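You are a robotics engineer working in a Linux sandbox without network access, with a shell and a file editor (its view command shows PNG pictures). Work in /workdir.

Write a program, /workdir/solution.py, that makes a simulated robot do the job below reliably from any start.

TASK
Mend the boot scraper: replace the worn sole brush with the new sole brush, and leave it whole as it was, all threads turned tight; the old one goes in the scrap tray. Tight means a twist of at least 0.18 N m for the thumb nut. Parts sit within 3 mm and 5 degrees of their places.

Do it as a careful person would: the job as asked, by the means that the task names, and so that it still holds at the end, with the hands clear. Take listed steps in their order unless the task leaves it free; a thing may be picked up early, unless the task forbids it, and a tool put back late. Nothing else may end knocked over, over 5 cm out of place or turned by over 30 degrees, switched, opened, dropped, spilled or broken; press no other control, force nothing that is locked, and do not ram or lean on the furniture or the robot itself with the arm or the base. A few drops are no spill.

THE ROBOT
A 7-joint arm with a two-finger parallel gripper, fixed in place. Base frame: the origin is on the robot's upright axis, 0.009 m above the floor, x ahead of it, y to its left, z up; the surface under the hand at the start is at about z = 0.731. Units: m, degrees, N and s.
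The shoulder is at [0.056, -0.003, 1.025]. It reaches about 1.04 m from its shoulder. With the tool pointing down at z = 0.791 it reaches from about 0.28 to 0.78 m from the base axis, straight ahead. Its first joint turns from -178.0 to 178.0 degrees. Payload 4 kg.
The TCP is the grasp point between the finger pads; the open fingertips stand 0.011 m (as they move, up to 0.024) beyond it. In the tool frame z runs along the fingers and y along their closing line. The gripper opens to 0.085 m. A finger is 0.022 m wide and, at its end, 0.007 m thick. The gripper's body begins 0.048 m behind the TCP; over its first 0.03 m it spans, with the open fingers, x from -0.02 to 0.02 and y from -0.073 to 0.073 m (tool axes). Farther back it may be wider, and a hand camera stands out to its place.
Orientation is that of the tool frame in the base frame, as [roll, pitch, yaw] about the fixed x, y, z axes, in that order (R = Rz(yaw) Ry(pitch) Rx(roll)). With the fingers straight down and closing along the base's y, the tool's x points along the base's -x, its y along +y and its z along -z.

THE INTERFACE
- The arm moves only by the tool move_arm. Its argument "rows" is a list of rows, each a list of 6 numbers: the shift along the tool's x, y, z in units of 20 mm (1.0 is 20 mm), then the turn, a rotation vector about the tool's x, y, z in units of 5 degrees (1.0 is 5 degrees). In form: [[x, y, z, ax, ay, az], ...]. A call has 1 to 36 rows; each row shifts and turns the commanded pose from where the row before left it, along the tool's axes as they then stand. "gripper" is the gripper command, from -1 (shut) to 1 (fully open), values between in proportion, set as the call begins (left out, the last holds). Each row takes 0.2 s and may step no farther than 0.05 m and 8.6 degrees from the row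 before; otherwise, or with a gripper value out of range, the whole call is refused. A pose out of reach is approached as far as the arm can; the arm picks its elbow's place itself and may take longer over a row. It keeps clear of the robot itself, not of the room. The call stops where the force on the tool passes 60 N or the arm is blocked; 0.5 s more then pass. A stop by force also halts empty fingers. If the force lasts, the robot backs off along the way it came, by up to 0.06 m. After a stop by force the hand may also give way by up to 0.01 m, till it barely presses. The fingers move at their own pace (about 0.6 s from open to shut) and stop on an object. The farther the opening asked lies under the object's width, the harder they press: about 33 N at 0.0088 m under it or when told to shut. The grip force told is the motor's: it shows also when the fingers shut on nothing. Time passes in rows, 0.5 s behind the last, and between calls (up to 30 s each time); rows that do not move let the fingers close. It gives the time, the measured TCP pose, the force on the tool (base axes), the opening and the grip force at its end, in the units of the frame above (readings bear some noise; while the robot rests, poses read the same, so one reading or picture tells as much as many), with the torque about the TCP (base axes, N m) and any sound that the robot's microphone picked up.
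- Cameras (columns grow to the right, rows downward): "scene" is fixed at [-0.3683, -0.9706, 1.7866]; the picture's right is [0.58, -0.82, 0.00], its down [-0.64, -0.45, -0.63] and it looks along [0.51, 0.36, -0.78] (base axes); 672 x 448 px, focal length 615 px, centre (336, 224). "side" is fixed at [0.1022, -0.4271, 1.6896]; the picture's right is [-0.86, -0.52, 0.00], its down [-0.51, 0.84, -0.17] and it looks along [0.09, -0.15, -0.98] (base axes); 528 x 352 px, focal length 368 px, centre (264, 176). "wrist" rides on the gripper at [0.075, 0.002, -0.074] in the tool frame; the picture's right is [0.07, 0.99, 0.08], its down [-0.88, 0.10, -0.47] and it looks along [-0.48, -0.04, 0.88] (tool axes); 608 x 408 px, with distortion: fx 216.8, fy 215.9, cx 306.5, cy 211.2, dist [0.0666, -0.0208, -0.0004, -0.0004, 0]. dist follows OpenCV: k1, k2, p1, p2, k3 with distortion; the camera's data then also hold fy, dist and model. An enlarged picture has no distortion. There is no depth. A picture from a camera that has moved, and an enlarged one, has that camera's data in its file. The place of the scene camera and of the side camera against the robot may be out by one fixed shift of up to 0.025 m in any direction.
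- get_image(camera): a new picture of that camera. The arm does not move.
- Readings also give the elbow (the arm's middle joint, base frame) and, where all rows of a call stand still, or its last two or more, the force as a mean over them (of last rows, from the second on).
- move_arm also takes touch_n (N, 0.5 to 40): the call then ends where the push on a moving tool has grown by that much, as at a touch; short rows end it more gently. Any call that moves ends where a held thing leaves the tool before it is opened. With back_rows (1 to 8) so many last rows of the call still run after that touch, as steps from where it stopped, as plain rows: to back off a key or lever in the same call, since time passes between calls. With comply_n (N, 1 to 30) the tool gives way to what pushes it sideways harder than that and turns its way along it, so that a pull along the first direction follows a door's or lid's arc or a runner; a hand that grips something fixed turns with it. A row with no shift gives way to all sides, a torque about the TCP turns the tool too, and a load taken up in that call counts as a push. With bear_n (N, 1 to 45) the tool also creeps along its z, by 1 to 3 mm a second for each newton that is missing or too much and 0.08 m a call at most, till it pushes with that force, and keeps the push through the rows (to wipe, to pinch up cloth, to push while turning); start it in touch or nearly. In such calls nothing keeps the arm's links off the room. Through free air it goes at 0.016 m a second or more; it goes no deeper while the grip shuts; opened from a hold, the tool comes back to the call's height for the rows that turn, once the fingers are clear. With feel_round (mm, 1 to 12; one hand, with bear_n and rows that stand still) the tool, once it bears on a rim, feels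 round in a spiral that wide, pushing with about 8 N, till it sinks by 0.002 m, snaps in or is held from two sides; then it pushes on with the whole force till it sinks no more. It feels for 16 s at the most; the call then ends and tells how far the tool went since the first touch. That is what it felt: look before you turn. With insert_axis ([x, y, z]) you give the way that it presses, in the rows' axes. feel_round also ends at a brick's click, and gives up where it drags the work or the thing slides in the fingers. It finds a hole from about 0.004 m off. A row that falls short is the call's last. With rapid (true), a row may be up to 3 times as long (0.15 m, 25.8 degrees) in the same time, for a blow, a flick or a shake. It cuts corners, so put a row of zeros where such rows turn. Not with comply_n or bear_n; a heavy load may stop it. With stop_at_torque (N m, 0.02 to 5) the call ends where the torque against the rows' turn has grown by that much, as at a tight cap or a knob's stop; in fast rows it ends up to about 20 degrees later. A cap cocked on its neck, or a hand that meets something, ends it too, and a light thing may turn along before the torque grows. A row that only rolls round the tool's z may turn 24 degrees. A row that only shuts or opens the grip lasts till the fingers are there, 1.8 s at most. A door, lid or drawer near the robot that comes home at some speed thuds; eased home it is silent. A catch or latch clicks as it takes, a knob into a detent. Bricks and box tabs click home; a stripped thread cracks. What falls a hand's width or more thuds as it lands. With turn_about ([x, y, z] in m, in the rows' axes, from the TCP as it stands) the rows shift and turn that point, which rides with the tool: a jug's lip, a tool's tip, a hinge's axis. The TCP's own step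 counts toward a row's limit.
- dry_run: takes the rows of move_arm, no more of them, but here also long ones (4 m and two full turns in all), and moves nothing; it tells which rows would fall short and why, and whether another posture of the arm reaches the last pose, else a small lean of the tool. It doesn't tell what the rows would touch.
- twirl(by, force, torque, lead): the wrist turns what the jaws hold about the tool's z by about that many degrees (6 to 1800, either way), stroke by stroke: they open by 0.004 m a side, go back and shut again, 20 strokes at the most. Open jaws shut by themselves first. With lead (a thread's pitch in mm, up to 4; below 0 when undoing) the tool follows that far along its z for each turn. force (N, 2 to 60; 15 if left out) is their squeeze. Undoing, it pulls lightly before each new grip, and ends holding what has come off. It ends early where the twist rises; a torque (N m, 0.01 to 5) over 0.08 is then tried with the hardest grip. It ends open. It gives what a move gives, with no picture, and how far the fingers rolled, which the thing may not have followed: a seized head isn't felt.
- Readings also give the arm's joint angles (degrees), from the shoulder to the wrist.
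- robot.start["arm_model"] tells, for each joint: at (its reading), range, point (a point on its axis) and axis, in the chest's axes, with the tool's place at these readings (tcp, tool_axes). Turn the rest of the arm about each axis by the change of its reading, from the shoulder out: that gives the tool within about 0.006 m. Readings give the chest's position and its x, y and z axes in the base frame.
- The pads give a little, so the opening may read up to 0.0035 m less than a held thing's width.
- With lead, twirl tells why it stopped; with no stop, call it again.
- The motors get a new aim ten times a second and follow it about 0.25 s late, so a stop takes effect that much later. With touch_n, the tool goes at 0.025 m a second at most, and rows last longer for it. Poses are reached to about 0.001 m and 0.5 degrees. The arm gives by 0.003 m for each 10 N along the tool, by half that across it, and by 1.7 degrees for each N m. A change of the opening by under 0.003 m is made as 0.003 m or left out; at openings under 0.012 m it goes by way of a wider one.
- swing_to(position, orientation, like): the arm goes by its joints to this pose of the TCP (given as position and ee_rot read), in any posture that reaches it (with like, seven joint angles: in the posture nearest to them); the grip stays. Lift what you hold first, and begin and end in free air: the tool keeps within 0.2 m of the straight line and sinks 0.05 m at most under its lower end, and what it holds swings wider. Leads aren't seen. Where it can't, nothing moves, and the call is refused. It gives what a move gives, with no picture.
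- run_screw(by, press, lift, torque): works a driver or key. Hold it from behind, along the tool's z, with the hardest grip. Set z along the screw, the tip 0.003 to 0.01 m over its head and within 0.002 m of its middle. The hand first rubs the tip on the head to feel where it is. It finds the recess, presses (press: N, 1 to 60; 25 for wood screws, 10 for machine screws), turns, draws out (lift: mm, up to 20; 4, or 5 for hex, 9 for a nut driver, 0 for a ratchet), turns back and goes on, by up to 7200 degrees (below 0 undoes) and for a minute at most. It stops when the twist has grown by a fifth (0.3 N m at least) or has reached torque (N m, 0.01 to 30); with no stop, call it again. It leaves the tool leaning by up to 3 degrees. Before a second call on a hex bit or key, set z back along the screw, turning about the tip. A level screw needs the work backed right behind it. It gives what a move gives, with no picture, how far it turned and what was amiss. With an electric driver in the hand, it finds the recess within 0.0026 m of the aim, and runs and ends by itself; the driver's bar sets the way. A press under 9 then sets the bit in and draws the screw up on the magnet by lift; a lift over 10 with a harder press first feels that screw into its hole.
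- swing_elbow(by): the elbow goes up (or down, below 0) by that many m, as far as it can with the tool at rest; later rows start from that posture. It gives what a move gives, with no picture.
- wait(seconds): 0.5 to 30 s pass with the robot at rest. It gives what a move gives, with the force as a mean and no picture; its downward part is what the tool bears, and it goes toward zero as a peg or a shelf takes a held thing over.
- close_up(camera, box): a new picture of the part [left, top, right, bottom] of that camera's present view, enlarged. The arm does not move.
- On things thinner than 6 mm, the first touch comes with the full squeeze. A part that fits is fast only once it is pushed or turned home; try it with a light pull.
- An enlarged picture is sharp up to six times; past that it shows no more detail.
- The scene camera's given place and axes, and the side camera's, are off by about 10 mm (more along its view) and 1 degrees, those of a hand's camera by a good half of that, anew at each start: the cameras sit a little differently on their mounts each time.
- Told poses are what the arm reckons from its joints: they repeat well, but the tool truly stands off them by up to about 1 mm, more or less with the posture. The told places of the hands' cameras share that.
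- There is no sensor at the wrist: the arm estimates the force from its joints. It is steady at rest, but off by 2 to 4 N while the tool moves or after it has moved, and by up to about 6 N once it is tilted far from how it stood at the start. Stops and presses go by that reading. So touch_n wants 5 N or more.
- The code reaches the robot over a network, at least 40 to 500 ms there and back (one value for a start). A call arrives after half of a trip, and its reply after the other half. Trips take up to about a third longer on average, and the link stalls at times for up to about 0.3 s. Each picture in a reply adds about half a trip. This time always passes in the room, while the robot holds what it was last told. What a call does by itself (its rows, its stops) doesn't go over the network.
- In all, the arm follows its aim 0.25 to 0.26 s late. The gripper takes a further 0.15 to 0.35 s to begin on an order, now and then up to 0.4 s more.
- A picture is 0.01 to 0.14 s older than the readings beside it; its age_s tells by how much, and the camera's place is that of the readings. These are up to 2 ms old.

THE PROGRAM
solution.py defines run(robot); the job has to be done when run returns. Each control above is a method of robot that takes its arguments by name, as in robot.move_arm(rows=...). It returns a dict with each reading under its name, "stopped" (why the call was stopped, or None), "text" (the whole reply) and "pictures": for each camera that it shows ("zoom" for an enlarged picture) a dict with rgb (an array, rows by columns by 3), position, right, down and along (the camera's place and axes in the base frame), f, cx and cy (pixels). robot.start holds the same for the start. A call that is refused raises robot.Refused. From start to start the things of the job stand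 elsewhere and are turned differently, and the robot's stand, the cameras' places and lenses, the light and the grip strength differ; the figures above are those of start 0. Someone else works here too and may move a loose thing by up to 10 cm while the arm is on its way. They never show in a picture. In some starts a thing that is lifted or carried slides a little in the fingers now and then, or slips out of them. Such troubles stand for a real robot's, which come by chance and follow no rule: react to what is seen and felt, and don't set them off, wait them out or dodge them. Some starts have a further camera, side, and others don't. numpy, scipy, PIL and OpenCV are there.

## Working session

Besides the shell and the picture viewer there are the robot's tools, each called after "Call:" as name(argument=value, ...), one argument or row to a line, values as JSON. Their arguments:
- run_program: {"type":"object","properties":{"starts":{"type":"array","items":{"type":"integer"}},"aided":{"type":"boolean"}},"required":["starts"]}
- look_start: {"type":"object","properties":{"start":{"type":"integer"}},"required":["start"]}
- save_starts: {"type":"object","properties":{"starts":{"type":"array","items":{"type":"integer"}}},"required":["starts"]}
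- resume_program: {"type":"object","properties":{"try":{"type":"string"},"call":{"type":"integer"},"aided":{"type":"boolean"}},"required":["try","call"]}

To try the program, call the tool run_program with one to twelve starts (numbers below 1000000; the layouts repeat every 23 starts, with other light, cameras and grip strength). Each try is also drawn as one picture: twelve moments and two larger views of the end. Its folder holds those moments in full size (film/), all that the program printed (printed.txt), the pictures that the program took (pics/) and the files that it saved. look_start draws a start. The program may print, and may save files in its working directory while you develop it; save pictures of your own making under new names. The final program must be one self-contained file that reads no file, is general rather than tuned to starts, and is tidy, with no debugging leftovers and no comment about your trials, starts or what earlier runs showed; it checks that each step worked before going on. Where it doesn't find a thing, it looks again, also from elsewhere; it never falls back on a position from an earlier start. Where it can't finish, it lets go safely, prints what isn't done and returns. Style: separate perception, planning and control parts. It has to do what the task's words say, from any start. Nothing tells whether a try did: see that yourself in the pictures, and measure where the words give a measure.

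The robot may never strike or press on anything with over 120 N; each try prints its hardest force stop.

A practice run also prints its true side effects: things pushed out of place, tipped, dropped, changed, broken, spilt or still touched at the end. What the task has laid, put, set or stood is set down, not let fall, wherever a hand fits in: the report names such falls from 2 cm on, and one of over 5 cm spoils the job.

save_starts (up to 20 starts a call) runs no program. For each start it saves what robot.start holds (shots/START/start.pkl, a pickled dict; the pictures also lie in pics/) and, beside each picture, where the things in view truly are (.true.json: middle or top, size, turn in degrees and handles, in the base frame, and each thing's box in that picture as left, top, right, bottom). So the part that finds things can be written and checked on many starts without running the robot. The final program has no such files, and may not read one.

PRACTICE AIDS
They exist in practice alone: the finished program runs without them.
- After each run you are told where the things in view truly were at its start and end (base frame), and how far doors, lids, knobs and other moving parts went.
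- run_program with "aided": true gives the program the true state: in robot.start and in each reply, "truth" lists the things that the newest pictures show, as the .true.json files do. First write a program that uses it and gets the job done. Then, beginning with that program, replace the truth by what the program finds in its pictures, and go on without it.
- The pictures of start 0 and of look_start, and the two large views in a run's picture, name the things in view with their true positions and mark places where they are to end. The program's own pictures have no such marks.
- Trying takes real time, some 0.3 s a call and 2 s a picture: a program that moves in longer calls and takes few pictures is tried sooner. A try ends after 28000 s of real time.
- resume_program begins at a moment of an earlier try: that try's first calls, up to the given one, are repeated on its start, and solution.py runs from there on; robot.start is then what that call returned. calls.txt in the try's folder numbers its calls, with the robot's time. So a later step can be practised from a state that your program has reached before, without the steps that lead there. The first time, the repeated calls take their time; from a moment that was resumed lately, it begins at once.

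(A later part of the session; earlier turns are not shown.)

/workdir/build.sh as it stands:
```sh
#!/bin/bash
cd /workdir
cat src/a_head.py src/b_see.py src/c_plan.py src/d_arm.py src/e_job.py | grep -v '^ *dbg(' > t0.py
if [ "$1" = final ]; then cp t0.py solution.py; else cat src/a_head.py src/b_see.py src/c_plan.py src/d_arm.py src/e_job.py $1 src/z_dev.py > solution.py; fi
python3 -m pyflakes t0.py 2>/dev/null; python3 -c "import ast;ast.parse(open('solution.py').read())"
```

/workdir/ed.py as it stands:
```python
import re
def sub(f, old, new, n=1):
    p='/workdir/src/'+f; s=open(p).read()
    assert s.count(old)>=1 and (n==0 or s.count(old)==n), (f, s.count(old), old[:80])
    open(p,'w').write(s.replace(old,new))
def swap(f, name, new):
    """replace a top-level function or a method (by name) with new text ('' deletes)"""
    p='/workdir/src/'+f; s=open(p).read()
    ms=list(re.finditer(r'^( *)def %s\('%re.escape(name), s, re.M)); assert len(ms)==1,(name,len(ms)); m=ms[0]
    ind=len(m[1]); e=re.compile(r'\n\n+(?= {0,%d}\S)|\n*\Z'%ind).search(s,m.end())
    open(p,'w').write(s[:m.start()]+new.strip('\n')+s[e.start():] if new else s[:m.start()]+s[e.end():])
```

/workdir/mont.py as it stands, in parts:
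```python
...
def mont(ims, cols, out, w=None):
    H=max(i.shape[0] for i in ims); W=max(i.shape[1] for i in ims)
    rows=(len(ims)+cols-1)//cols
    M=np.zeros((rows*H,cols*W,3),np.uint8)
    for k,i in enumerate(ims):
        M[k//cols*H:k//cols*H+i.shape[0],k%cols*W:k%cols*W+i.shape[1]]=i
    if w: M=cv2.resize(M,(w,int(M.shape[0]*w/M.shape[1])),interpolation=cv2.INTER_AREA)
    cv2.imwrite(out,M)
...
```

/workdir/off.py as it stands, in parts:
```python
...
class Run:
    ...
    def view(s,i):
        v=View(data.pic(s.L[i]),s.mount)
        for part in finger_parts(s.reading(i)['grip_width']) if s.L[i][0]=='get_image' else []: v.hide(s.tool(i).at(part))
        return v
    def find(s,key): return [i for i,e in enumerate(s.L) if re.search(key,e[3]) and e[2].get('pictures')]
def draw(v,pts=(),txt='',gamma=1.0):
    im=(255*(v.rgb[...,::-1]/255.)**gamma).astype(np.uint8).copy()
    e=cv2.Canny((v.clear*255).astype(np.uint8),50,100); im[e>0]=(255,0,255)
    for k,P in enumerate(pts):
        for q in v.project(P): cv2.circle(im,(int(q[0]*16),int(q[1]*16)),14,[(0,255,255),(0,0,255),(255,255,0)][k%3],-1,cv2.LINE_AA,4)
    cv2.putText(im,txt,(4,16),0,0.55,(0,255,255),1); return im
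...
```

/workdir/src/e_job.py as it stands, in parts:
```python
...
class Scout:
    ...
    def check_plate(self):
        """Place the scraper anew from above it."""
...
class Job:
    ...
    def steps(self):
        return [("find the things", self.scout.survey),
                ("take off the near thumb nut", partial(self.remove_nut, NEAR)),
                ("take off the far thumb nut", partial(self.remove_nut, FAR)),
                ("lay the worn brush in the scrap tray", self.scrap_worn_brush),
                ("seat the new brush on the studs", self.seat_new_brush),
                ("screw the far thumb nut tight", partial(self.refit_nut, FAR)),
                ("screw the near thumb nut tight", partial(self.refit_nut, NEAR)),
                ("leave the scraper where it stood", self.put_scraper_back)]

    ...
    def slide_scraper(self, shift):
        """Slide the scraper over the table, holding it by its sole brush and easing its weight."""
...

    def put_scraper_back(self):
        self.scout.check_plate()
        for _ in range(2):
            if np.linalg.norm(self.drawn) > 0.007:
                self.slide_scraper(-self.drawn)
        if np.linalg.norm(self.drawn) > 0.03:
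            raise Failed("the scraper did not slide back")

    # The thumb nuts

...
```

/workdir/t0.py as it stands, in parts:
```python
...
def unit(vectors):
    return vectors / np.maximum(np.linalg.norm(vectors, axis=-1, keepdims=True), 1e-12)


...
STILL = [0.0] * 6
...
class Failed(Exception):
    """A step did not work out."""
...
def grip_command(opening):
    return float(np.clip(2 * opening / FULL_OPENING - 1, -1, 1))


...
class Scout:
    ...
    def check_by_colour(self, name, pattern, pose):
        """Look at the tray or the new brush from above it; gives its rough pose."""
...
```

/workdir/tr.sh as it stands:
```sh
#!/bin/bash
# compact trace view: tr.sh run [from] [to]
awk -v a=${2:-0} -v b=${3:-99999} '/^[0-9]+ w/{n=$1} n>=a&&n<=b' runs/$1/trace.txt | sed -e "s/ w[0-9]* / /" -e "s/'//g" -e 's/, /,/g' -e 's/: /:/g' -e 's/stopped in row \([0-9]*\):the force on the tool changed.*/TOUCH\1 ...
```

Call:
run_program(
  starts=[7,12,18],
  aided=true,
)

```text
start 7: the program ran to its end; ended at 93 s after 77 calls; force stops 0; side effects: none; picture: runs/020_start7/film.png
truly, at the start (base frame, m): boot scraper middle [0.256, -0.642, 0.791], turned -156.0 degrees; new sole brush middle [0.05, -0.705, 0.764], turned -126.0 degrees; thumb nut middle [0.215, -0.552, 0.778], turned 82.0 degrees; thumb nut middle [0.297, -0.733, 0.777], turned -156.0 degrees; worn sole brush middle [0.256, -0.642, 0.771], turned -156.0 degrees; scrap tray top [0.388, -0.484, 0.746], turned -138.0 degrees; long stud middle [0.498, -0.228, 0.765], turned -167.0 degrees; short stud middle [0.542, -0.218, 0.763], turned -167.0 degrees; short stud middle [0.586, -0.208, 0.763], turned -167.0 degrees; stud holder middle [0.586, -0.208, 0.75], turned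 -167.0 degrees; cricket shoe middle [0.72, -0.297, 0.84], turned -139.0 degrees; long stud middle [0.63, -0.198, 0.765], turned -167.0 degrees
truly, at the end (base frame, m): boot scraper middle [0.252, -0.634, 0.791], turned -155.0 degrees; new sole brush middle [0.05, -0.705, 0.764], turned -126.0 degrees; thumb nut middle [0.21, -0.544, 0.778], turned 83.0 degrees; thumb nut middle [0.293, -0.724, 0.777], turned -155.0 degrees; worn sole brush middle [0.252, -0.634, 0.771], turned -156.0 degrees; scrap tray top [0.388, -0.484, 0.746], turned -138.0 degrees; scrap tray middle [0.388, -0.484, 0.756], turned -138.0 degrees; leaflet middle [0.519, -0.82, 0.869], turned -129.0 degrees; nozzle middle [0.013, -0.881, 0.779], turned -169.0 degrees
The boot scraper is mended.
wall 91 s, 78 calls

start 12: the program ran to its end; ended at 111 s after 77 calls; force stops 0; side effects: none; picture: runs/020_start12/film.png
truly, at the start (base frame, m): boot scraper middle [0.197, -0.65, 0.781], turned -139.0 degrees; new sole brush middle [-0.015, -0.709, 0.753], turned -128.0 degrees; thumb nut middle [0.131, -0.575, 0.767], turned -139.0 degrees; thumb nut middle [0.263, -0.725, 0.769], turned -67.0 degrees; worn sole brush middle [0.197, -0.65, 0.761], turned -139.0 degrees; scrap tray top [0.329, -0.508, 0.736], turned -136.0 degrees; scrap tray middle [0.329, -0.508, 0.745], turned -136.0 degrees; long stud middle [0.506, -0.329, 0.755], turned -121.0 degrees; short stud middle [0.529, -0.29, 0.752], turned -121.0 degrees
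truly, at the end (base frame, m): boot scraper middle [0.193, -0.644, 0.781], turned -139.0 degrees; new sole brush middle [-0.015, -0.709, 0.753], turned -128.0 degrees; thumb nut middle [0.127, -0.568, 0.767], turned -139.0 degrees; thumb nut middle [0.259, -0.719, 0.769], turned -67.0 degrees; worn sole brush middle [0.193, -0.644, 0.761], turned -139.0 degrees; scrap tray top [0.329, -0.508, 0.736], turned -136.0 degrees; scrap tray middle [0.329, -0.508, 0.745], turned -136.0 degrees; leaflet middle [0.362, -0.917, 0.855], turned -149.0 degrees; nozzle middle [-0.067, -0.892, 0.766], turned -168.0 degrees; long stud middle [0.506, -0.329, 0.755], turned -121.0 degrees
The boot scraper is mended.
wall 98 s, 78 calls

start 18: the program ran to its end; ended at 72 s after 63 calls; force stops 0; side effects: none; picture: runs/020_start18/film.png
truly, at the start (base frame, m): boot scraper middle [0.537, -0.429, 0.792], turned -95.0 degrees; new sole brush middle [0.417, -0.615, 0.766], turned -88.0 degrees; thumb nut middle [0.442, -0.421, 0.779], turned -95.0 degrees; thumb nut middle [0.631, -0.437, 0.779], turned -95.0 degrees; worn sole brush middle [0.537, -0.429, 0.773], turned -95.0 degrees; scrap tray top [0.492, -0.225, 0.749], turned -96.0 degrees; scrap tray middle [0.492, -0.225, 0.758], turned -96.0 degrees; long stud middle [0.442, 0.005, 0.768], turned -69.0 degrees; short stud middle [0.426, 0.047, 0.766], turned -69.0 degrees
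truly, at the end (base frame, m): boot scraper middle [0.532, -0.428, 0.792], turned -95.0 degrees; new sole brush middle [0.417, -0.615, 0.766], turned -88.0 degrees; thumb nut middle [0.438, -0.42, 0.779], turned -95.0 degrees; thumb nut middle [0.627, -0.436, 0.779], turned -95.0 degrees; worn sole brush middle [0.532, -0.428, 0.773], turned -95.0 degrees; scrap tray top [0.492, -0.225, 0.749], turned -96.0 degrees; scrap tray middle [0.492, -0.225, 0.758], turned -96.0 degrees; leaflet middle [0.787, -0.494, 0.877], turned -92.0 degrees; nozzle middle [0.483, -0.762, 0.78], turned -59.0 degrees; long stud middle [0.442, 0.005, 0.768], turned -69.0 degrees
The boot scraper is mended.
wall 67 s, 64 calls
```

```bash
cd /workdir && for s in 7 12 18; do grep -h "slide_scraper/send\|update_plate" runs/020_start$s/trace.txt | sed -e 's/ w[0-9]* [a-z_/]*//' -e 's/M\[.*\]//' -e 's/.*0.0 P/P/' | cut -c1-200; done
```

```text
P[0.2567, -0.6421, 0.7423] r[0.0, 0.0, -65.69]
41 move_arm {'rows': 1} t40.7 [0.227, -0.5772, 0.7775] [-179.9, -25.1, -65.7] F[-0.3, 0.3, -2.6]  
42 move_arm {'rows': 16, 'touch_n': 30} t44.4 [0.1943, -0.5266, 0.7784] [-179.9, -25.5, -65.2] F[4.4, -5.3, -8.5]  
P[0.2255, -0.5914, 0.7423] r[0.0, 0.0, -65.12]
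P[0.2259, -0.5923, 0.7423] r[0.0, 0.0, -65.17]
57 move_arm {'rows': 1} t64.0 [0.1775, -0.4904, 0.7762] [179.8, -44.9, -65.1] F[-2.3, 0.2, -3.7]  
58 move_arm {'rows': 14, 'touch_n': 30} t67.4 [0.2059, -0.533, 0.7762] [-179.9, -43.8, -65.6] F[-6.1, 12.1, -0.1]  
P[0.2524, -0.6346, 0.7423] r[0.0, 0.0, -65.52]
71 move_arm {'rows': 1} t85.5 [0.2182, -0.5596, 0.7786] [-179.8, -24.9, -65.5] F[0.5, 1.3, -3.0]  
72 move_arm {'rows': 2, 'touch_n': 30} t86.5 [0.2183, -0.5598, 0.7784] [-179.8, -24.2, -65.6] F[-7.2, 17.3, 1.0]  
P[0.2517, -0.6351, 0.7423] r[0.0, 0.0, -65.53]
P[0.1971, -0.65, 0.7308] r[0.0, 0.0, -48.83]
41 move_arm {'rows': 1} t52.1 [0.1421, -0.5878, 0.7655] [180.0, -25.0, -48.9] F[-0.3, 0.7, -4.7]  
42 move_arm {'rows': 12, 'touch_n': 30} t55.3 [0.1147, -0.5522, 0.766] [-180.0, -25.1, -48.6] F[6.0, -5.8, -10.9]  
P[0.1703, -0.6144, 0.7308] r[0.0, 0.0, -48.67]
P[0.1701, -0.6143, 0.7308] r[0.0, 0.0, -48.7]
57 move_arm {'rows': 1} t78.0 [0.098, -0.5334, 0.7662] [179.7, -29.8, -48.6] F[-1.9, -2.2, -4.9]  
58 move_arm {'rows': 11, 'touch_n': 30} t80.9 [0.1216, -0.5627, 0.7662] [-179.7, -29.0, -49.0] F[-5.7, 8.1, -1.6]  
P[0.1931, -0.6436, 0.7308] r[0.0, 0.0, -48.92]
71 move_arm {'rows': 1} t101.5 [0.1451, -0.5892, 0.7666] [179.9, -30.0, -49.0] F[-1.6, -0.1, -4.1]  
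72 move_arm {'rows': 2, 'touch_n': 30} t102.7 [0.1452, -0.5892, 0.7667] [180.0, -29.7, -49.0] F[-7.0, 9.7, -2.1]  
P[0.1932, -0.6433, 0.7308] r[0.0, 0.0, -48.9]
P[0.5372, -0.429, 0.7448] r[0.0, 0.0, -4.51]
41 move_arm {'rows': 1} t42.7 [0.4662, -0.4231, 0.7789] [-179.7, -24.8, -4.8] F[1.3, -0.9, -5.4]  
42 move_arm {'rows': 5, 'touch_n': 30} t44.3 [0.4571, -0.4207, 0.7791] [-179.8, -25.0, -4.7] F[7.4, -1.3, -9.0]  
P[0.5283, -0.4269, 0.7448] r[0.0, 0.0, -4.6]
P[0.5283, -0.4264, 0.7448] r[0.0, 0.0, -4.6]
57 move_arm {'rows': 1} t63.9 [0.4554, -0.4206, 0.7793] [179.9, -29.7, -4.6] F[0.7, -0.8, -3.7]  
58 move_arm {'rows': 2, 'touch_n': 30} t64.8 [0.4605, -0.4224, 0.7793] [-179.9, -29.3, -4.5] F[-6.5, 0.9, -5.5]  
P[0.533, -0.4282, 0.7448] r[0.0, 0.0, -4.4]
```

```bash
cd /workdir && python3 - <<'E'
from ed import *
swap('e_job.py','put_scraper_back','''
    def put_scraper_back(self):
        """Undo the drawing in; the aim lies a little beyond, since the arm gives under the push."""
        self.scout.check_plate()
        if self.drawn.any():
            self.slide_scraper(-self.drawn - 0.006 * unit(self.drawn))
        if np.linalg.norm(self.drawn) > 0.02:
            raise Failed("the scraper did not slide back")
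''')
E
cat > x_drop.py <<'E'

_all=Job.steps
Job.steps=lambda s:_all(s)[:5]
_D={}
def _HOOK(r,name,kw,where):
    if name!='move_arm' or not ('move_brush' in where or 'set_down/touch_down' in where): return None
    key=where.split('/')[0]
    if key not in _D: _D[key]=int(np.random.default_rng([SEED,len(key),int(abs(r.start['position'][0])*1e4)]).integers(12,58))
    if _D[key]<=0: return None
    n=_D[key]; _D[key]-=len(kw['rows'])
    if _D[key]>0: return None
    a=r.move_arm(**dict(kw,rows=kw['rows'][:n])); print('TEST DROP',where[-40:],n,len(kw['rows']))
    r.move_arm(rows=[STILL],gripper=grip_command(a['grip_width']+.012))
    return r.move_arm(rows=[STILL],gripper=-1.0)
SEED=1
E
./build.sh x_drop.py
```

```text
(no output)
```

Call:
run_program(
  starts=[0,1,2,3,4,5,6,8,9,11,16,22],
  aided=true,
)

```text
start 0: the program ran to its end; ended at 753 s after 206 calls; force stops 0; side effects: none; picture: runs/021_start0/film.png
truly, at the start (base frame, m): boot scraper middle [0.25, -0.543, 0.779], turned -135.0 degrees; new sole brush middle [0.142, -0.757, 0.752], turned 45.0 degrees; thumb nut middle [0.179, -0.474, 0.766], turned -135.0 degrees; thumb nut middle [0.32, -0.612, 0.768], turned -117.0 degrees; worn sole brush middle [0.25, -0.543, 0.76], turned -135.0 degrees; scrap tray top [0.361, -0.362, 0.735], turned -131.0 degrees; scrap tray middle [0.361, -0.362, 0.745], turned -131.0 degrees; long stud middle [0.469, -0.134, 0.754], turned -146.0 degrees; short stud middle [0.506, -0.109, 0.752], turned -146.0 degrees
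truly, at the end (base frame, m): boot scraper middle [0.249, -0.543, 0.779], turned -135.0 degrees; new sole brush middle [0.25, -0.543, 0.76], turned 46.0 degrees; thumb nut middle [0.232, -0.423, 0.749], turned -97.0 degrees; thumb nut middle [0.37, -0.56, 0.749], turned 24.0 degrees; worn sole brush middle [0.36, -0.363, 0.756], turned -131.0 degrees; scrap tray middle [0.361, -0.362, 0.745], turned -131.0 degrees; nozzle middle [0.036, -0.791, 0.77], turned -77.0 degrees; leaflet middle [0.521, -0.729, 0.859], turned -119.0 degrees; drip cup middle [-0.072, -0.797, 0.739], turned -125.0 degrees
TEST DROP lay_brush/set_down/carry/move_brush/send 18 23
Could not lay the worn brush in the scrap tray: the thing slipped out of the fingers.
TEST DROP h/lower_onto_studs/carry/move_brush/send 18 25
Could not seat the new brush on the studs: the thing slipped out of the fingers.
The boot scraper is mended.
wall 712 s, 203 calls

start 1: the program ran to its end; ended at 893 s after 308 calls; force stops 0; side effects: sole brush worn was dropped, not set down; picture: runs/021_start1/film.png
truly, at the start (base frame, m): boot scraper middle [0.23, -0.543, 0.779], turned -128.0 degrees; new sole brush middle [0.143, -0.673, 0.753], turned -120.0 degrees; thumb nut middle [0.155, -0.484, 0.766], turned -2.0 degrees; thumb nut middle [0.305, -0.601, 0.767], turned 173.0 degrees; worn sole brush middle [0.23, -0.543, 0.76], turned -128.0 degrees; scrap tray top [0.356, -0.379, 0.736], turned -119.0 degrees; scrap tray middle [0.356, -0.379, 0.746], turned -119.0 degrees; long stud middle [0.475, -0.147, 0.756], turned -107.0 degrees; short stud middle [0.488, -0.104, 0.753], turned -107.0 degrees; cricket shoe middle [0.646, -0.138, 0.831], turned -127.0 degrees
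truly, at the end (base frame, m): boot scraper middle [0.23, -0.543, 0.779], turned -128.0 degrees; new sole brush middle [0.229, -0.543, 0.76], turned -128.0 degrees; thumb nut middle [0.199, -0.431, 0.749], turned -142.0 degrees; thumb nut middle [0.261, -0.656, 0.749], turned -155.0 degrees; worn sole brush middle [0.356, -0.383, 0.757], turned -120.0 degrees; scrap tray top [0.356, -0.381, 0.736], turned -120.0 degrees; scrap tray middle [0.356, -0.381, 0.746], turned -120.0 degrees; nozzle middle [0.14, -0.839, 0.77], turned -93.0 degrees; leaflet middle [0.548, -0.648, 0.87], turned -136.0 degrees; drip cup middle [0.008, -0.873, 0.741], turned -156.0 degrees
TEST DROP lay_brush/set_down/carry/move_brush/send 9 12
Could not lay the worn brush in the scrap tray: the thing slipped out of the fingers.
Could not lay the worn brush in the scrap tray: the arm did not get to its pose (stopped in row 13: the force on the tool changed by as much as was asked; the commanded pose now lies on the row's line, as far along as the tool got).
Could not lay the worn brush in the scrap tray: the arm did not get to its pose (stopped in row 13: the force on the tool changed by as much as was asked; the commanded pose now lies on the row's line, as far along as the tool got).
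Could not lay the worn brush in the scrap tray: the arm did not get to its pose (stopped in row 13: the force on the tool changed by as much as was asked; the commanded pose now lies on the row's line, as far along as the tool got).
Could not lay the worn brush in the scrap tray: the arm did not get to its pose (stopped in row 14: the force on the tool changed by as much as was asked; the commanded pose now lies on the row's line, as far along as the tool got).
TEST DROP h/lower_onto_studs/carry/move_brush/send 24 24
Could not seat the new brush on the studs: the thing slipped out of the fingers.
The boot scraper is mended.
wall 856 s, 305 calls

start 2: the program ran to its end; ended at 758 s after 211 calls; force stops 0; side effects: none; picture: runs/021_start2/film.png
truly, at the start (base frame, m): boot scraper middle [0.23, -0.567, 0.79], turned -148.0 degrees; new sole brush middle [0.064, -0.688, 0.763], turned -145.0 degrees; thumb nut middle [0.178, -0.483, 0.777], turned 4.0 degrees; thumb nut middle [0.282, -0.651, 0.778], turned -7.0 degrees; worn sole brush middle [0.23, -0.567, 0.77], turned -148.0 degrees; scrap tray top [0.398, -0.459, 0.745], turned -148.0 degrees
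truly, at the end (base frame, m): boot scraper middle [0.23, -0.567, 0.79], turned -148.0 degrees; new sole brush middle [0.23, -0.568, 0.77], turned -148.0 degrees; thumb nut middle [0.242, -0.447, 0.759], turned 44.0 degrees; thumb nut middle [0.343, -0.612, 0.759], turned 130.0 degrees; worn sole brush middle [0.399, -0.46, 0.767], turned -148.0 degrees; scrap tray top [0.398, -0.459, 0.745], turned -148.0 degrees; scrap tray middle [0.398, -0.459, 0.755], turned -148.0 degrees; drip cup middle [-0.02, -0.827, 0.75], turned 170.0 degrees; nozzle middle [0.043, -0.881, 0.777], turned -97.0 degrees; leaflet middle [0.378, -0.889, 0.866], turned -155.0 degrees; long stud middle [0.53, -0.224, 0.764], turned -136.0 degrees
TEST DROP lay_brush/set_down/carry/move_brush/send 17 23
Could not lay the worn brush in the scrap tray: the thing slipped out of the fingers.
TEST DROP w_brush/lower_onto_studs/move_brush/send 14 15
Could not seat the new brush on the studs: the thing slipped out of the fingers.
The boot scraper is mended.
wall 742 s, 208 calls

start 3: the program ran to its end; ended at 745 s after 244 calls; force stops 0; side effects: the hand isn't clear of boot scraper; picture: runs/021_start3/film.png
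truly, at the start (base frame, m): boot scraper middle [0.289, -0.597, 0.794], turned -120.0 degrees; new sole brush middle [0.145, -0.723, 0.767], turned -138.0 degrees; thumb nut middle [0.205, -0.549, 0.781], turned 43.0 degrees; thumb nut middle [0.372, -0.646, 0.781], turned -19.0 degrees; worn sole brush middle [0.289, -0.597, 0.775], turned -120.0 degrees; scrap tray top [0.422, -0.429, 0.75], turned -112.0 degrees
truly, at the end (base frame, m): boot scraper middle [0.289, -0.597, 0.794], turned -120.0 degrees; new sole brush middle [0.242, -0.742, 0.767], turned -132.0 degrees; thumb nut middle [0.241, -0.489, 0.764], turned 80.0 degrees; thumb nut middle [0.406, -0.582, 0.764], turned 131.0 degrees; worn sole brush middle [0.423, -0.43, 0.771], turned -112.0 degrees; scrap tray top [0.422, -0.43, 0.75], turned -112.0 degrees; nozzle middle [0.232, -0.893, 0.781], turned -137.0 degrees; air tube middle [0.137, -0.956, 0.821], turned -104.0 degrees; drip cup middle [0.032, -0.877, 0.756], turned -75.0 degrees; leaflet middle [0.541, -0.831, 0.88], turned -116.0 degrees; felt filter middle [-0.034, -0.99, 0.755], turned -67.0 degrees; scrap tray middle [0.422, -0.43, 0.76], turned -112.0 degrees; boot warmer base middle [0.043, -1.128, 0.783], turned -133.0 degrees
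TEST DROP brush/lay_brush/set_down/touch_down/send 6 28
Could not lay the worn brush in the scrap tray: the thing slipped out of the fingers.
Could not seat the new brush on the studs: the brush is not where it should be.
Could not seat the new brush on the studs: the fingers shut to 49 mm, not 44 mm.
Could not seat the new brush on the studs: the fingers shut to 49 mm, not 44 mm.
Could not seat the new brush on the studs: the fingers shut to 49 mm, not 44 mm.
TEST DROP brush/lay_brush/set_down/touch_down/send 8 29
Could not seat the new brush on the studs: the thing slipped out of the fingers.
Could not seat the new brush on the studs: the fingers shut to 49 mm, not 44 mm.
Not done: seat the new brush on the studs.
wall 732 s, 241 calls

start 4: the program ran to its end; ended at 836 s after 296 calls; force stops 0; side effects: none; picture: runs/021_start4/film.png
truly, at the start (base frame, m): boot scraper middle [0.293, -0.591, 0.787], turned -127.0 degrees; new sole brush middle [0.23, -0.776, 0.761], turned 47.0 degrees; thumb nut middle [0.216, -0.533, 0.774], turned 18.0 degrees; thumb nut middle [0.37, -0.648, 0.776], turned 142.0 degrees; worn sole brush middle [0.293, -0.591, 0.768], turned -127.0 degrees; scrap tray top [0.44, -0.478, 0.744], turned -134.0 degrees
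truly, at the end (base frame, m): boot scraper middle [0.293, -0.59, 0.787], turned -127.0 degrees; new sole brush middle [0.292, -0.59, 0.768], turned 53.0 degrees; thumb nut middle [0.259, -0.478, 0.757], turned -137.0 degrees; thumb nut middle [0.41, -0.589, 0.757], turned 109.0 degrees; worn sole brush middle [0.446, -0.479, 0.764], turned -133.0 degrees; scrap tray top [0.445, -0.477, 0.744], turned -133.0 degrees; scrap tray middle [0.445, -0.477, 0.753], turned -133.0 degrees; drip cup middle [0.034, -0.853, 0.749], turned -146.0 degrees; long stud middle [0.549, -0.265, 0.763], turned -123.0 degrees; nozzle middle [0.067, -0.942, 0.775], turned -90.0 degrees; air tube middle [0.15, -0.971, 0.815], turned -122.0 degrees; leaflet middle [0.508, -0.888, 0.869], turned -151.0 degrees
TEST DROP lay_brush/set_down/carry/move_brush/send 7 12
Could not lay the worn brush in the scrap tray: the thing slipped out of the fingers.
Could not lay the worn brush in the scrap tray: the arm did not get to its pose (stopped in row 14: the force on the tool changed by as much as was asked; the commanded pose now lies on the row's line, as far along as the tool got).
Could not lay the worn brush in the scrap tray: the worn brush does not lie flat in the tray.
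Could not lay the worn brush in the scrap tray: the worn brush does not lie flat in the tray.
TEST DROP w_brush/lower_onto_studs/move_brush/send 3 5
The boot scraper is mended.
wall 772 s, 293 calls

start 5: the program ran to its end; ended at 713 s after 236 calls; force stops 0; side effects: none; picture: runs/021_start5/film.png
truly, at the start (base frame, m): boot scraper middle [0.214, -0.565, 0.791], turned -140.0 degrees; new sole brush middle [0.023, -0.686, 0.763], turned -161.0 degrees; thumb nut middle [0.149, -0.488, 0.778], turned 15.0 degrees; thumb nut middle [0.279, -0.642, 0.778], turned -153.0 degrees; worn sole brush middle [0.214, -0.565, 0.771], turned -140.0 degrees; scrap tray top [0.354, -0.444, 0.745], turned -135.0 degrees
truly, at the end (base frame, m): boot scraper middle [0.214, -0.565, 0.791], turned -140.0 degrees; new sole brush middle [0.214, -0.565, 0.771], turned -140.0 degrees; thumb nut middle [0.21, -0.439, 0.759], turned -120.0 degrees; thumb nut middle [0.334, -0.592, 0.759], turned -15.0 degrees; worn sole brush middle [0.354, -0.444, 0.767], turned -135.0 degrees; scrap tray top [0.354, -0.444, 0.745], turned -135.0 degrees; scrap tray middle [0.354, -0.444, 0.755], turned -135.0 degrees; nozzle middle [-0.005, -0.842, 0.778], turned -123.0 degrees; leaflet middle [0.464, -0.76, 0.864], turned -140.0 degrees; drip cup middle [-0.186, -0.757, 0.75], turned 170.0 degrees; long stud middle [0.463, -0.187, 0.764], turned -153.0 degrees; air tube middle [0.011, -0.914, 0.816], turned -95.0 degrees
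TEST DROP lay_brush/set_down/carry/move_brush/send 2 11
Could not lay the worn brush in the scrap tray: the thing slipped out of the fingers.
TEST DROP w_brush/lower_onto_studs/move_brush/send 1 15
Could not seat the new brush on the studs: the thing slipped out of the fingers.
Could not seat the new brush on the studs: the arm did not get to its pose (stopped in row 14: the force on the tool changed by as much as was asked; the commanded pose now lies on the row's line, as far along as the tool got).
The boot scraper is mended.
wall 724 s, 233 calls

start 6: the program ran to its end; ended at 688 s after 205 calls; force stops 0; side effects: none; picture: runs/021_start6/film.png
truly, at the start (base frame, m): boot scraper middle [0.5, -0.368, 0.797], turned -109.0 degrees; new sole brush middle [0.489, -0.587, 0.769], turned 81.0 degrees; thumb nut middle [0.404, -0.335, 0.785], turned -114.0 degrees; thumb nut middle [0.596, -0.402, 0.784], turned -161.0 degrees; worn sole brush middle [0.5, -0.368, 0.777], turned -109.0 degrees; scrap tray top [0.532, -0.157, 0.751], turned -97.0 degrees; scrap tray middle [0.532, -0.157, 0.761], turned -97.0 degrees; long stud middle [0.457, 0.135, 0.77], turned -112.0 degrees; cricket shoe middle [0.637, 0.178, 0.845], turned -98.0 degrees; short stud middle [0.474, 0.177, 0.768], turned -112.0 degrees
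truly, at the end (base frame, m): boot scraper middle [0.5, -0.368, 0.797], turned -109.0 degrees; new sole brush middle [0.5, -0.367, 0.777], turned 71.0 degrees; thumb nut middle [0.431, -0.263, 0.765], turned -82.0 degrees; thumb nut middle [0.569, -0.473, 0.765], turned 62.0 degrees; worn sole brush middle [0.532, -0.156, 0.773], turned -97.0 degrees; scrap tray top [0.532, -0.157, 0.751], turned -97.0 degrees; scrap tray middle [0.532, -0.157, 0.761], turned -97.0 degrees; leaflet middle [0.836, -0.312, 0.874], turned -93.0 degrees; nozzle middle [0.498, -0.753, 0.786], turned -147.0 degrees
TEST DROP lay_brush/set_down/carry/move_brush/send 23 24
Could not lay the worn brush in the scrap tray: the thing slipped out of the fingers.
TEST DROP h/lower_onto_studs/carry/move_brush/send 16 25
Could not seat the new brush on the studs: the thing slipped out of the fingers.
The boot scraper is mended.
wall 689 s, 202 calls

start 8: the program ran to its end; ended at 725 s after 210 calls; force stops 0; side effects: none; picture: runs/021_start8/film.png
truly, at the start (base frame, m): boot scraper middle [0.154, -0.596, 0.783], turned -123.0 degrees; new sole brush middle [0.056, -0.791, 0.756], turned -129.0 degrees; thumb nut middle [0.07, -0.541, 0.771], turned 133.0 degrees; thumb nut middle [0.238, -0.65, 0.772], turned 120.0 degrees; worn sole brush middle [0.154, -0.596, 0.764], turned -123.0 degrees; scrap tray top [0.321, -0.461, 0.738], turned -140.0 degrees
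truly, at the end (base frame, m): boot scraper middle [0.154, -0.596, 0.783], turned -123.0 degrees; new sole brush middle [0.154, -0.596, 0.764], turned -123.0 degrees; thumb nut middle [0.111, -0.48, 0.752], turned -9.0 degrees; thumb nut middle [0.277, -0.586, 0.752], turned -94.0 degrees; worn sole brush middle [0.33, -0.452, 0.76], turned 42.0 degrees; scrap tray top [0.332, -0.453, 0.738], turned -139.0 degrees; scrap tray middle [0.332, -0.453, 0.748], turned -139.0 degrees; drip cup middle [-0.079, -0.848, 0.742], turned 177.0 degrees; nozzle middle [-0.012, -0.916, 0.773], turned -168.0 degrees; leaflet middle [0.419, -0.833, 0.873], turned -140.0 degrees
TEST DROP lay_brush/set_down/carry/move_brush/send 7 14
Could not lay the worn brush in the scrap tray: the thing slipped out of the fingers.
TEST DROP h/lower_onto_studs/carry/move_brush/send 7 13
Could not seat the new brush on the studs: the arm did not get to its pose (out of reach).
The boot scraper is mended.
wall 681 s, 207 calls

start 9: the program ran to its end; ended at 938 s after 280 calls; force stops 0; side effects: scrap tray was pushed out of place; picture: runs/021_start9/film.png
truly, at the start (base frame, m): boot scraper middle [0.137, -0.597, 0.781], turned -155.0 degrees; new sole brush middle [-0.008, -0.727, 0.754], turned 38.0 degrees; thumb nut middle [0.096, -0.507, 0.768], turned -155.0 degrees; thumb nut middle [0.179, -0.687, 0.768], turned -155.0 degrees; worn sole brush middle [0.137, -0.597, 0.762], turned -155.0 degrees; scrap tray top [0.334, -0.481, 0.736], turned -153.0 degrees; scrap tray middle [0.334, -0.481, 0.746], turned -153.0 degrees; cricket shoe middle [0.664, -0.295, 0.831], turned -142.0 degrees; long stud middle [0.519, -0.159, 0.756], turned -170.0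 degrees; short stud middle [0.563, -0.151, 0.753], turned -170.0 degrees
truly, at the end (base frame, m): boot scraper middle [0.138, -0.597, 0.781], turned -155.0 degrees; new sole brush middle [-0.008, -0.727, 0.754], turned 38.0 degrees; thumb nut middle [0.161, -0.478, 0.75], turned -120.0 degrees; thumb nut middle [0.244, -0.654, 0.75], turned 159.0 degrees; worn sole brush middle [0.558, -0.322, 0.754], turned 177.0 degrees; scrap tray top [0.636, -0.312, 0.743], turned 178.0 degrees; cricket shoe middle [0.669, -0.293, 0.831], turned -142.0 degrees; short stud middle [0.608, -0.143, 0.753], turned -170.0 degrees; long stud middle [0.652, -0.135, 0.756], turned -170.0 degrees; short stud middle [0.563, -0.151, 0.753], turned -170.0 degrees; stud holder middle [0.608, -0.143, 0.741], turned -170.0 degrees; long stud middle [0.519, -0.159, 0.756], turned -170.0 degrees; scrap tray middle [0.636, -0.313, 0.753], turned 178.0 degrees; leaflet middle [0.844, -0.519, 0.867], turned -137.0 degrees
TEST DROP lay_brush/set_down/carry/move_brush/send 8 14
Could not lay the worn brush in the scrap tray: the thing slipped out of the fingers.
Could not lay the worn brush in the scrap tray: the worn brush does not lie flat in the tray.
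Could not lay the worn brush in the scrap tray: the worn brush does not lie flat in the tray.
Could not lay the worn brush in the scrap tray: the worn brush does not lie flat in the tray.
Could not lay the worn brush in the scrap tray: the worn brush does not lie flat in the tray.
Could not lay the worn brush in the scrap tray: the brush is not where it should be.
Not done: lay the worn brush in the scrap tray; seat the new brush on the studs.
wall 870 s, 279 calls

start 11: the program ran to its end; ended at 774 s after 252 calls; force stops 0; side effects: none; picture: runs/021_start11/film.png
truly, at the start (base frame, m): boot scraper middle [0.152, -0.566, 0.794], turned -135.0 degrees; new sole brush middle [0.033, -0.75, 0.768], turned -155.0 degrees; thumb nut middle [0.085, -0.5, 0.782], turned 129.0 degrees; thumb nut middle [0.22, -0.633, 0.781], turned -135.0 degrees; worn sole brush middle [0.152, -0.566, 0.775], turned -135.0 degrees; scrap tray top [0.287, -0.447, 0.751], turned -128.0 degrees; scrap tray middle [0.287, -0.447, 0.761], turned -128.0 degrees; long stud middle [0.424, -0.131, 0.77], turned -158.0 degrees; cricket shoe middle [0.596, -0.215, 0.845], turned -135.0 degrees; short stud middle [0.465, -0.114, 0.768], turned -158.0 degrees
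truly, at the end (base frame, m): boot scraper middle [0.152, -0.566, 0.794], turned -135.0 degrees; new sole brush middle [0.152, -0.567, 0.775], turned -135.0 degrees; thumb nut middle [0.137, -0.451, 0.764], turned 155.0 degrees; thumb nut middle [0.268, -0.583, 0.764], turned -170.0 degrees; worn sole brush middle [0.288, -0.449, 0.772], turned -128.0 degrees; scrap tray top [0.287, -0.447, 0.751], turned -128.0 degrees; scrap tray middle [0.287, -0.447, 0.761], turned -128.0 degrees; nozzle middle [-0.011, -0.879, 0.782], turned -89.0 degrees; drip cup middle [-0.174, -0.788, 0.756], turned 170.0 degrees; leaflet middle [0.323, -0.828, 0.876], turned -128.0 degrees; air tube middle [-0.072, -0.917, 0.822], turned -137.0 degrees
TEST DROP brush/lay_brush/set_down/touch_down/send 6 28
Could not lay the worn brush in the scrap tray: the thing slipped out of the fingers.
Could not seat the new brush on the studs: the brush is not where it should be.
TEST DROP h/lower_onto_studs/carry/move_brush/send 10 15
Could not seat the new brush on the studs: the thing slipped out of the fingers.
The boot scraper is mended.
wall 742 s, 249 calls

start 16: the program ran to its end; ended at 825 s after 233 calls; force stops 0; side effects: none; picture: runs/021_start16/film.png
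truly, at the start (base frame, m): boot scraper middle [0.546, -0.427, 0.79], turned -79.0 degrees; new sole brush middle [0.568, -0.631, 0.763], turned 81.0 degrees; thumb nut middle [0.45, -0.446, 0.776], turned -79.0 degrees; thumb nut middle [0.641, -0.409, 0.776], turned 6.0 degrees; worn sole brush middle [0.546, -0.427, 0.771], turned -79.0 degrees; scrap tray top [0.571, -0.201, 0.746], turned -99.0 degrees
truly, at the end (base frame, m): boot scraper middle [0.546, -0.427, 0.79], turned -79.0 degrees; new sole brush middle [0.596, -0.707, 0.763], turned 118.0 degrees; thumb nut middle [0.465, -0.516, 0.759], turned -119.0 degrees; thumb nut middle [0.626, -0.34, 0.759], turned -41.0 degrees; worn sole brush middle [0.572, -0.2, 0.767], turned -99.0 degrees; scrap tray top [0.571, -0.201, 0.746], turned -99.0 degrees; nozzle middle [0.566, -0.797, 0.778], turned -46.0 degrees; drip cup middle [0.494, -0.844, 0.75], turned -139.0 degrees; air tube middle [0.675, -0.823, 0.817], turned -127.0 degrees; felt filter middle [0.403, -0.922, 0.75], turned -71.0 degrees; boot warmer base middle [0.582, -1.0, 0.779], turned -74.0 degrees; leaflet middle [0.819, -0.988, 0.877], turned -96.0 degrees
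TEST DROP brush/lay_brush/set_down/touch_down/send 3 28
Could not lay the worn brush in the scrap tray: the thing slipped out of the fingers.
TEST DROP h/lower_onto_studs/carry/move_brush/send 5 12
Could not seat the new brush on the studs: the arm did not get to its pose (stopped in row 1: the held thing left the tool; the commanded pose is now the measured one).
Could not seat the new brush on the studs: a pose is out of reach.
Could not seat the new brush on the studs: a pose is out of reach.
Could not seat the new brush on the studs: a pose is out of reach.
Could not seat the new brush on the studs: a pose is out of reach.
Could not seat the new brush on the studs: a pose is out of reach.
Not done: seat the new brush on the studs.
wall 784 s, 230 calls

start 22: the program ran to its end; ended at 786 s after 253 calls; force stops 0; side effects: none; picture: runs/021_start22/film.png
truly, at the start (base frame, m): boot scraper middle [0.519, -0.342, 0.781], turned -94.0 degrees; new sole brush middle [0.486, -0.549, 0.753], turned 95.0 degrees; thumb nut middle [0.418, -0.334, 0.768], turned -151.0 degrees; thumb nut middle [0.62, -0.349, 0.769], turned -9.0 degrees; worn sole brush middle [0.519, -0.342, 0.761], turned -94.0 degrees; scrap tray top [0.526, -0.134, 0.735], turned -104.0 degrees
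truly, at the end (base frame, m): boot scraper middle [0.518, -0.341, 0.781], turned -94.0 degrees; new sole brush middle [0.519, -0.342, 0.761], turned 86.0 degrees; thumb nut middle [0.424, -0.259, 0.749], turned -112.0 degrees; thumb nut middle [0.614, -0.423, 0.749], turned -162.0 degrees; worn sole brush middle [0.526, -0.134, 0.757], turned -104.0 degrees; scrap tray top [0.526, -0.134, 0.735], turned -104.0 degrees; scrap tray middle [0.526, -0.134, 0.745], turned -104.0 degrees; nozzle middle [0.572, -0.621, 0.767], turned -129.0 degrees; drip cup middle [0.466, -0.671, 0.74], turned -97.0 degrees; leaflet middle [0.852, -0.237, 0.86], turned -92.0 degrees; air tube middle [0.574, -0.743, 0.806], turned -117.0 degrees
TEST DROP lay_brush/set_down/carry/move_brush/send 17 24
Could not lay the worn brush in the scrap tray: the thing slipped out of the fingers.
Could not lay the worn brush in the scrap tray: the arm did not get to its pose (stopped in row 13: the force on the tool changed by as much as was asked; the commanded pose now lies on the row's line, as far along as the tool got).
Could not seat the new brush on the studs: the brush is not where it should be.
TEST DROP w_brush/lower_onto_studs/move_brush/send 11 15
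Could not seat the new brush on the studs: the thing slipped out of the fingers.
The boot scraper is mended.
wall 776 s, 250 calls
```

```bash
cd /workdir && cat > key.sh <<'E'
#!/bin/bash
# key lines of a trace: key.sh run [from] [to]
./tr.sh $1 $2 $3 | grep -E "${K:-@@|Could|TEST|## (way|stray|new brush|match)|TOUCH|stopped|settle|TRUE (worn|new)}" | sed -e 's/\(## stray [^P]*P[^P]*\) P.*/\1/' -e 's/\.\([0-9][0-9][0-9]\)[0-9]\+/.\1/g' | cut -c1-${W:-200}
E
chmod +x key.sh; ./key.sh 021_start3 128 175; echo; ./key.sh 021_start16 140 185
```

```text
## new brush P[0.144,-0.723,0.746] r[0.0,0.0,-47.16] 0.946
## way P[0.144,-0.723,0.746] r[0.0,0.0,-47.16] P[0.288,-0.597,0.754] r[0.0,0.0,-29.81] P[-0.071,0.0,0.027] r[180.0,-25.0,0.0] 0.049 0.009
   TRUE new sole brush [0.237,-0.754,0.767] y-140.0 t0 [0.746,0.788]
## match [-0.970,-0.745,-1.037,-0.726,-0.931]
Could not seat the new brush on the studs:the brush is not where it should be.
139 settle {rows:1} t573.2 [0.096,-0.671,0.773] [179.9,-25.1,-47.0] F[-0.68,-2.86,0.11] w0.065 g0.1 
@@ seat the new brush on the studs
## new brush P[0.237,-0.754,0.746] r[0.0,0.0,-49.79] 0.946
## way P[0.237,-0.754,0.746] r[0.0,0.0,-49.79] P[0.186,-0.661,0.746] r[0.0,0.0,-49.79] P[-0.032,-0.007,0.049] r[-158.83,-18.75,-7.1] 0.043 1.140
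## match [0.917,0.382,0.422,0.295,0.197]
157 ready_new_brush/lay_brush/grip_brush/grip/settle {rows:1} t601.1 [0.210,-0.734,0.795] [-158.9,-18.5,-57.0] F[0.06,-1.3,0.12] w0.049 g36.6 
Could not seat the new brush on the studs:the fingers shut to 49 mm,not 44 mm.
158 settle {rows:1} t602.2 [0.210,-0.734,0.795] [-158.9,-18.5,-57.0] F[0.06,-1.3,0.13] w0.049 g36.7 
159 send {rows:19,touch_n:6} t603.9 [0.210,-0.734,0.795] [-158.9,-18.5,-57.0] F[0.0,-1.3,0.8] w0.049 g37.3 TOUCH4
@@ seat the new brush on the studs
   TRUE new sole brush [0.236,-0.755,0.767] y-140.0 t0 [0.746,0.788]
## new brush P[0.236,-0.754,0.746] r[0.0,0.0,-49.86] 0.946
## way P[0.236,-0.754,0.746] r[0.0,0.0,-49.86] P[0.185,-0.662,0.746] r[0.0,0.0,-49.86] P[-0.032,-0.007,0.049] r[-158.83,-18.75,-7.1] 0.043 1.140
## match [0.915,0.358,0.416,0.279,0.189]
175 ready_new_brush/lay_brush/grip_brush/grip/settle {rows:1} t629.3 [0.210,-0.733,0.796] [-158.6,-18.9,-56.9] F[-1.79,-2.24,1.92] w0.049 g36.5 
Could not seat the new brush on the studs:the fingers shut to 49 mm,not 44 mm.

140 grip_brush/grip/settle {rows:1} t621.0 [0.498,-0.619,0.768] [-179.9,-25.0,-9.2] F[-0.12,2.27,1.11] w0.049 g34.4 
   TRUE new sole brush [0.568,-0.631,0.872] y81.0 t0 [0.851,0.893]
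TEST DROP h/lower_onto_studs/carry/move_brush/send 5 12
145 lower_onto_studs/carry/move_brush/send {rows:12} t633.2 [0.488,-0.539,0.878] [-179.7,-24.9,-0.4] F[1.34,0.74,-0.19] w0.048 g18.0 stopped in row 1:the held thing left the tool; the commanded pose i
Could not seat the new brush on the studs:the arm did not get to its pose (stopped in row 1:the held thing left the tool; the commanded pose is now the measured one).
146 settle {rows:1} t634.2 [0.488,-0.539,0.878] [-179.8,-24.7,-0.3] F[0.91,0.3,0.23] w0.046 g34.9 
147 send {rows:36,touch_n:6} t635.7 [0.487,-0.539,0.878] [-179.7,-24.6,-0.3] F[1.2,1.1,0.4] w0.046 g34.6 TOUCH4
@@ seat the new brush on the studs
   TRUE new sole brush [0.596,-0.707,0.763] y118.0 t0 [0.742,0.784]
## stray [0.559,-0.54,0.741] P[0.596,-0.708,0.741] r[0.71,0.22,27.66]
## match [0.915,0.298,0.283,0.166,0.231]
## way P[0.596,-0.708,0.742] r[0.71,0.22,27.66] P[0.561,-0.644,0.741] r[0.0,0.0,-9.02] P[-0.048,0.007,0.048] r[159.72,-9.39,3.45] 0.043 1.628
Could not seat the new brush on the studs:a pose is out of reach.
163 settle {rows:1} t671.8 [0.518,-0.690,0.846] [160.5,-9.1,31.0] F[0.49,2.15,0.27] w0.060 g0.0 
@@ seat the new brush on the studs
## stray [0.596,-0.708,0.741] P[0.596,-0.709,0.740] r[-1.38,-0.31,27.52]
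## match [0.963,0.269,0.216,0.259,0.231]
## way P[0.596,-0.709,0.742] r[-1.38,-0.31,27.52] P[0.561,-0.644,0.741] r[0.0,0.0,-9.02] P[-0.048,0.007,0.048] r[159.72,-9.39,3.45] 0.043 1.494
Could not seat the new brush on the studs:a pose is out of reach.
179 settle {rows:1} t709.8 [0.523,-0.699,0.845] [158.3,-9.5,31.2] F[-0.06,1.65,-0.67] w0.060 g0.1 
@@ seat the new brush on the studs
```

```bash
cd /workdir && for r in 018_start13 021_start3 021_start11 021_start22; do echo $r; grep -h "## new brush" runs/$r/trace.txt | head -2; grep -h "## way" runs/$r/trace.txt | awk '{print $NF}' | tr '\n' ' '; echo; done; python3 - <<'E'
from off import *
ims=[]
for d in ('018_start13','021_start3','021_start11','021_start22'):
    r=Run(d); k=r.find('check_new_brush/check_by_colour.*look'); 
    ims+=[draw(r.view(k[0]),txt=d),draw(r.view(k[1]),txt=d)]
mont.mont([cv2.resize(i,None,fx=.62,fy=.62) for i in ims],4,'v/a.png')
E
```

```text
018_start13
## new brush P[0.6116, 0.4065, 0.7452] r[0.0, 0.0, 44.28] 0.9361
## new brush P[0.5945, 0.4998, 0.7452] r[0.0, 0.0, 45.59] 0.9367
0.0093 0.0076 0.0073 0.0076 0.0073 0.0068 0.0073 
021_start3
## new brush P[0.1449, -0.7233, 0.7466] r[0.0, 0.0, -47.16] 0.9461
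## new brush P[0.2375, -0.7541, 0.7466] r[0.0, 0.0, -49.79] 0.9468
0.0102 0.011 0.009 1.1409 1.1404 1.1398 0.0857 1.1723 
021_start11
## new brush P[0.0335, -0.7494, 0.7471] r[0.0, 0.0, -65.34] 0.9371
## new brush P[0.0601, -0.812, 0.7471] r[0.0, 0.0, -65.38] 0.9364
0.0111 0.0125 0.0097 0.0097 0.0079 0.0069 0.0098 
021_start22
## new brush P[0.4862, -0.5474, 0.7304] r[0.0, 0.0, 5.03] 1.0015
## new brush P[0.5849, -0.5511, 0.7304] r[0.0, 0.0, 4.87] 1.0013
0.0088 0.0079 0.0085 0.006 0.0059 0.0048 0.0059 
```

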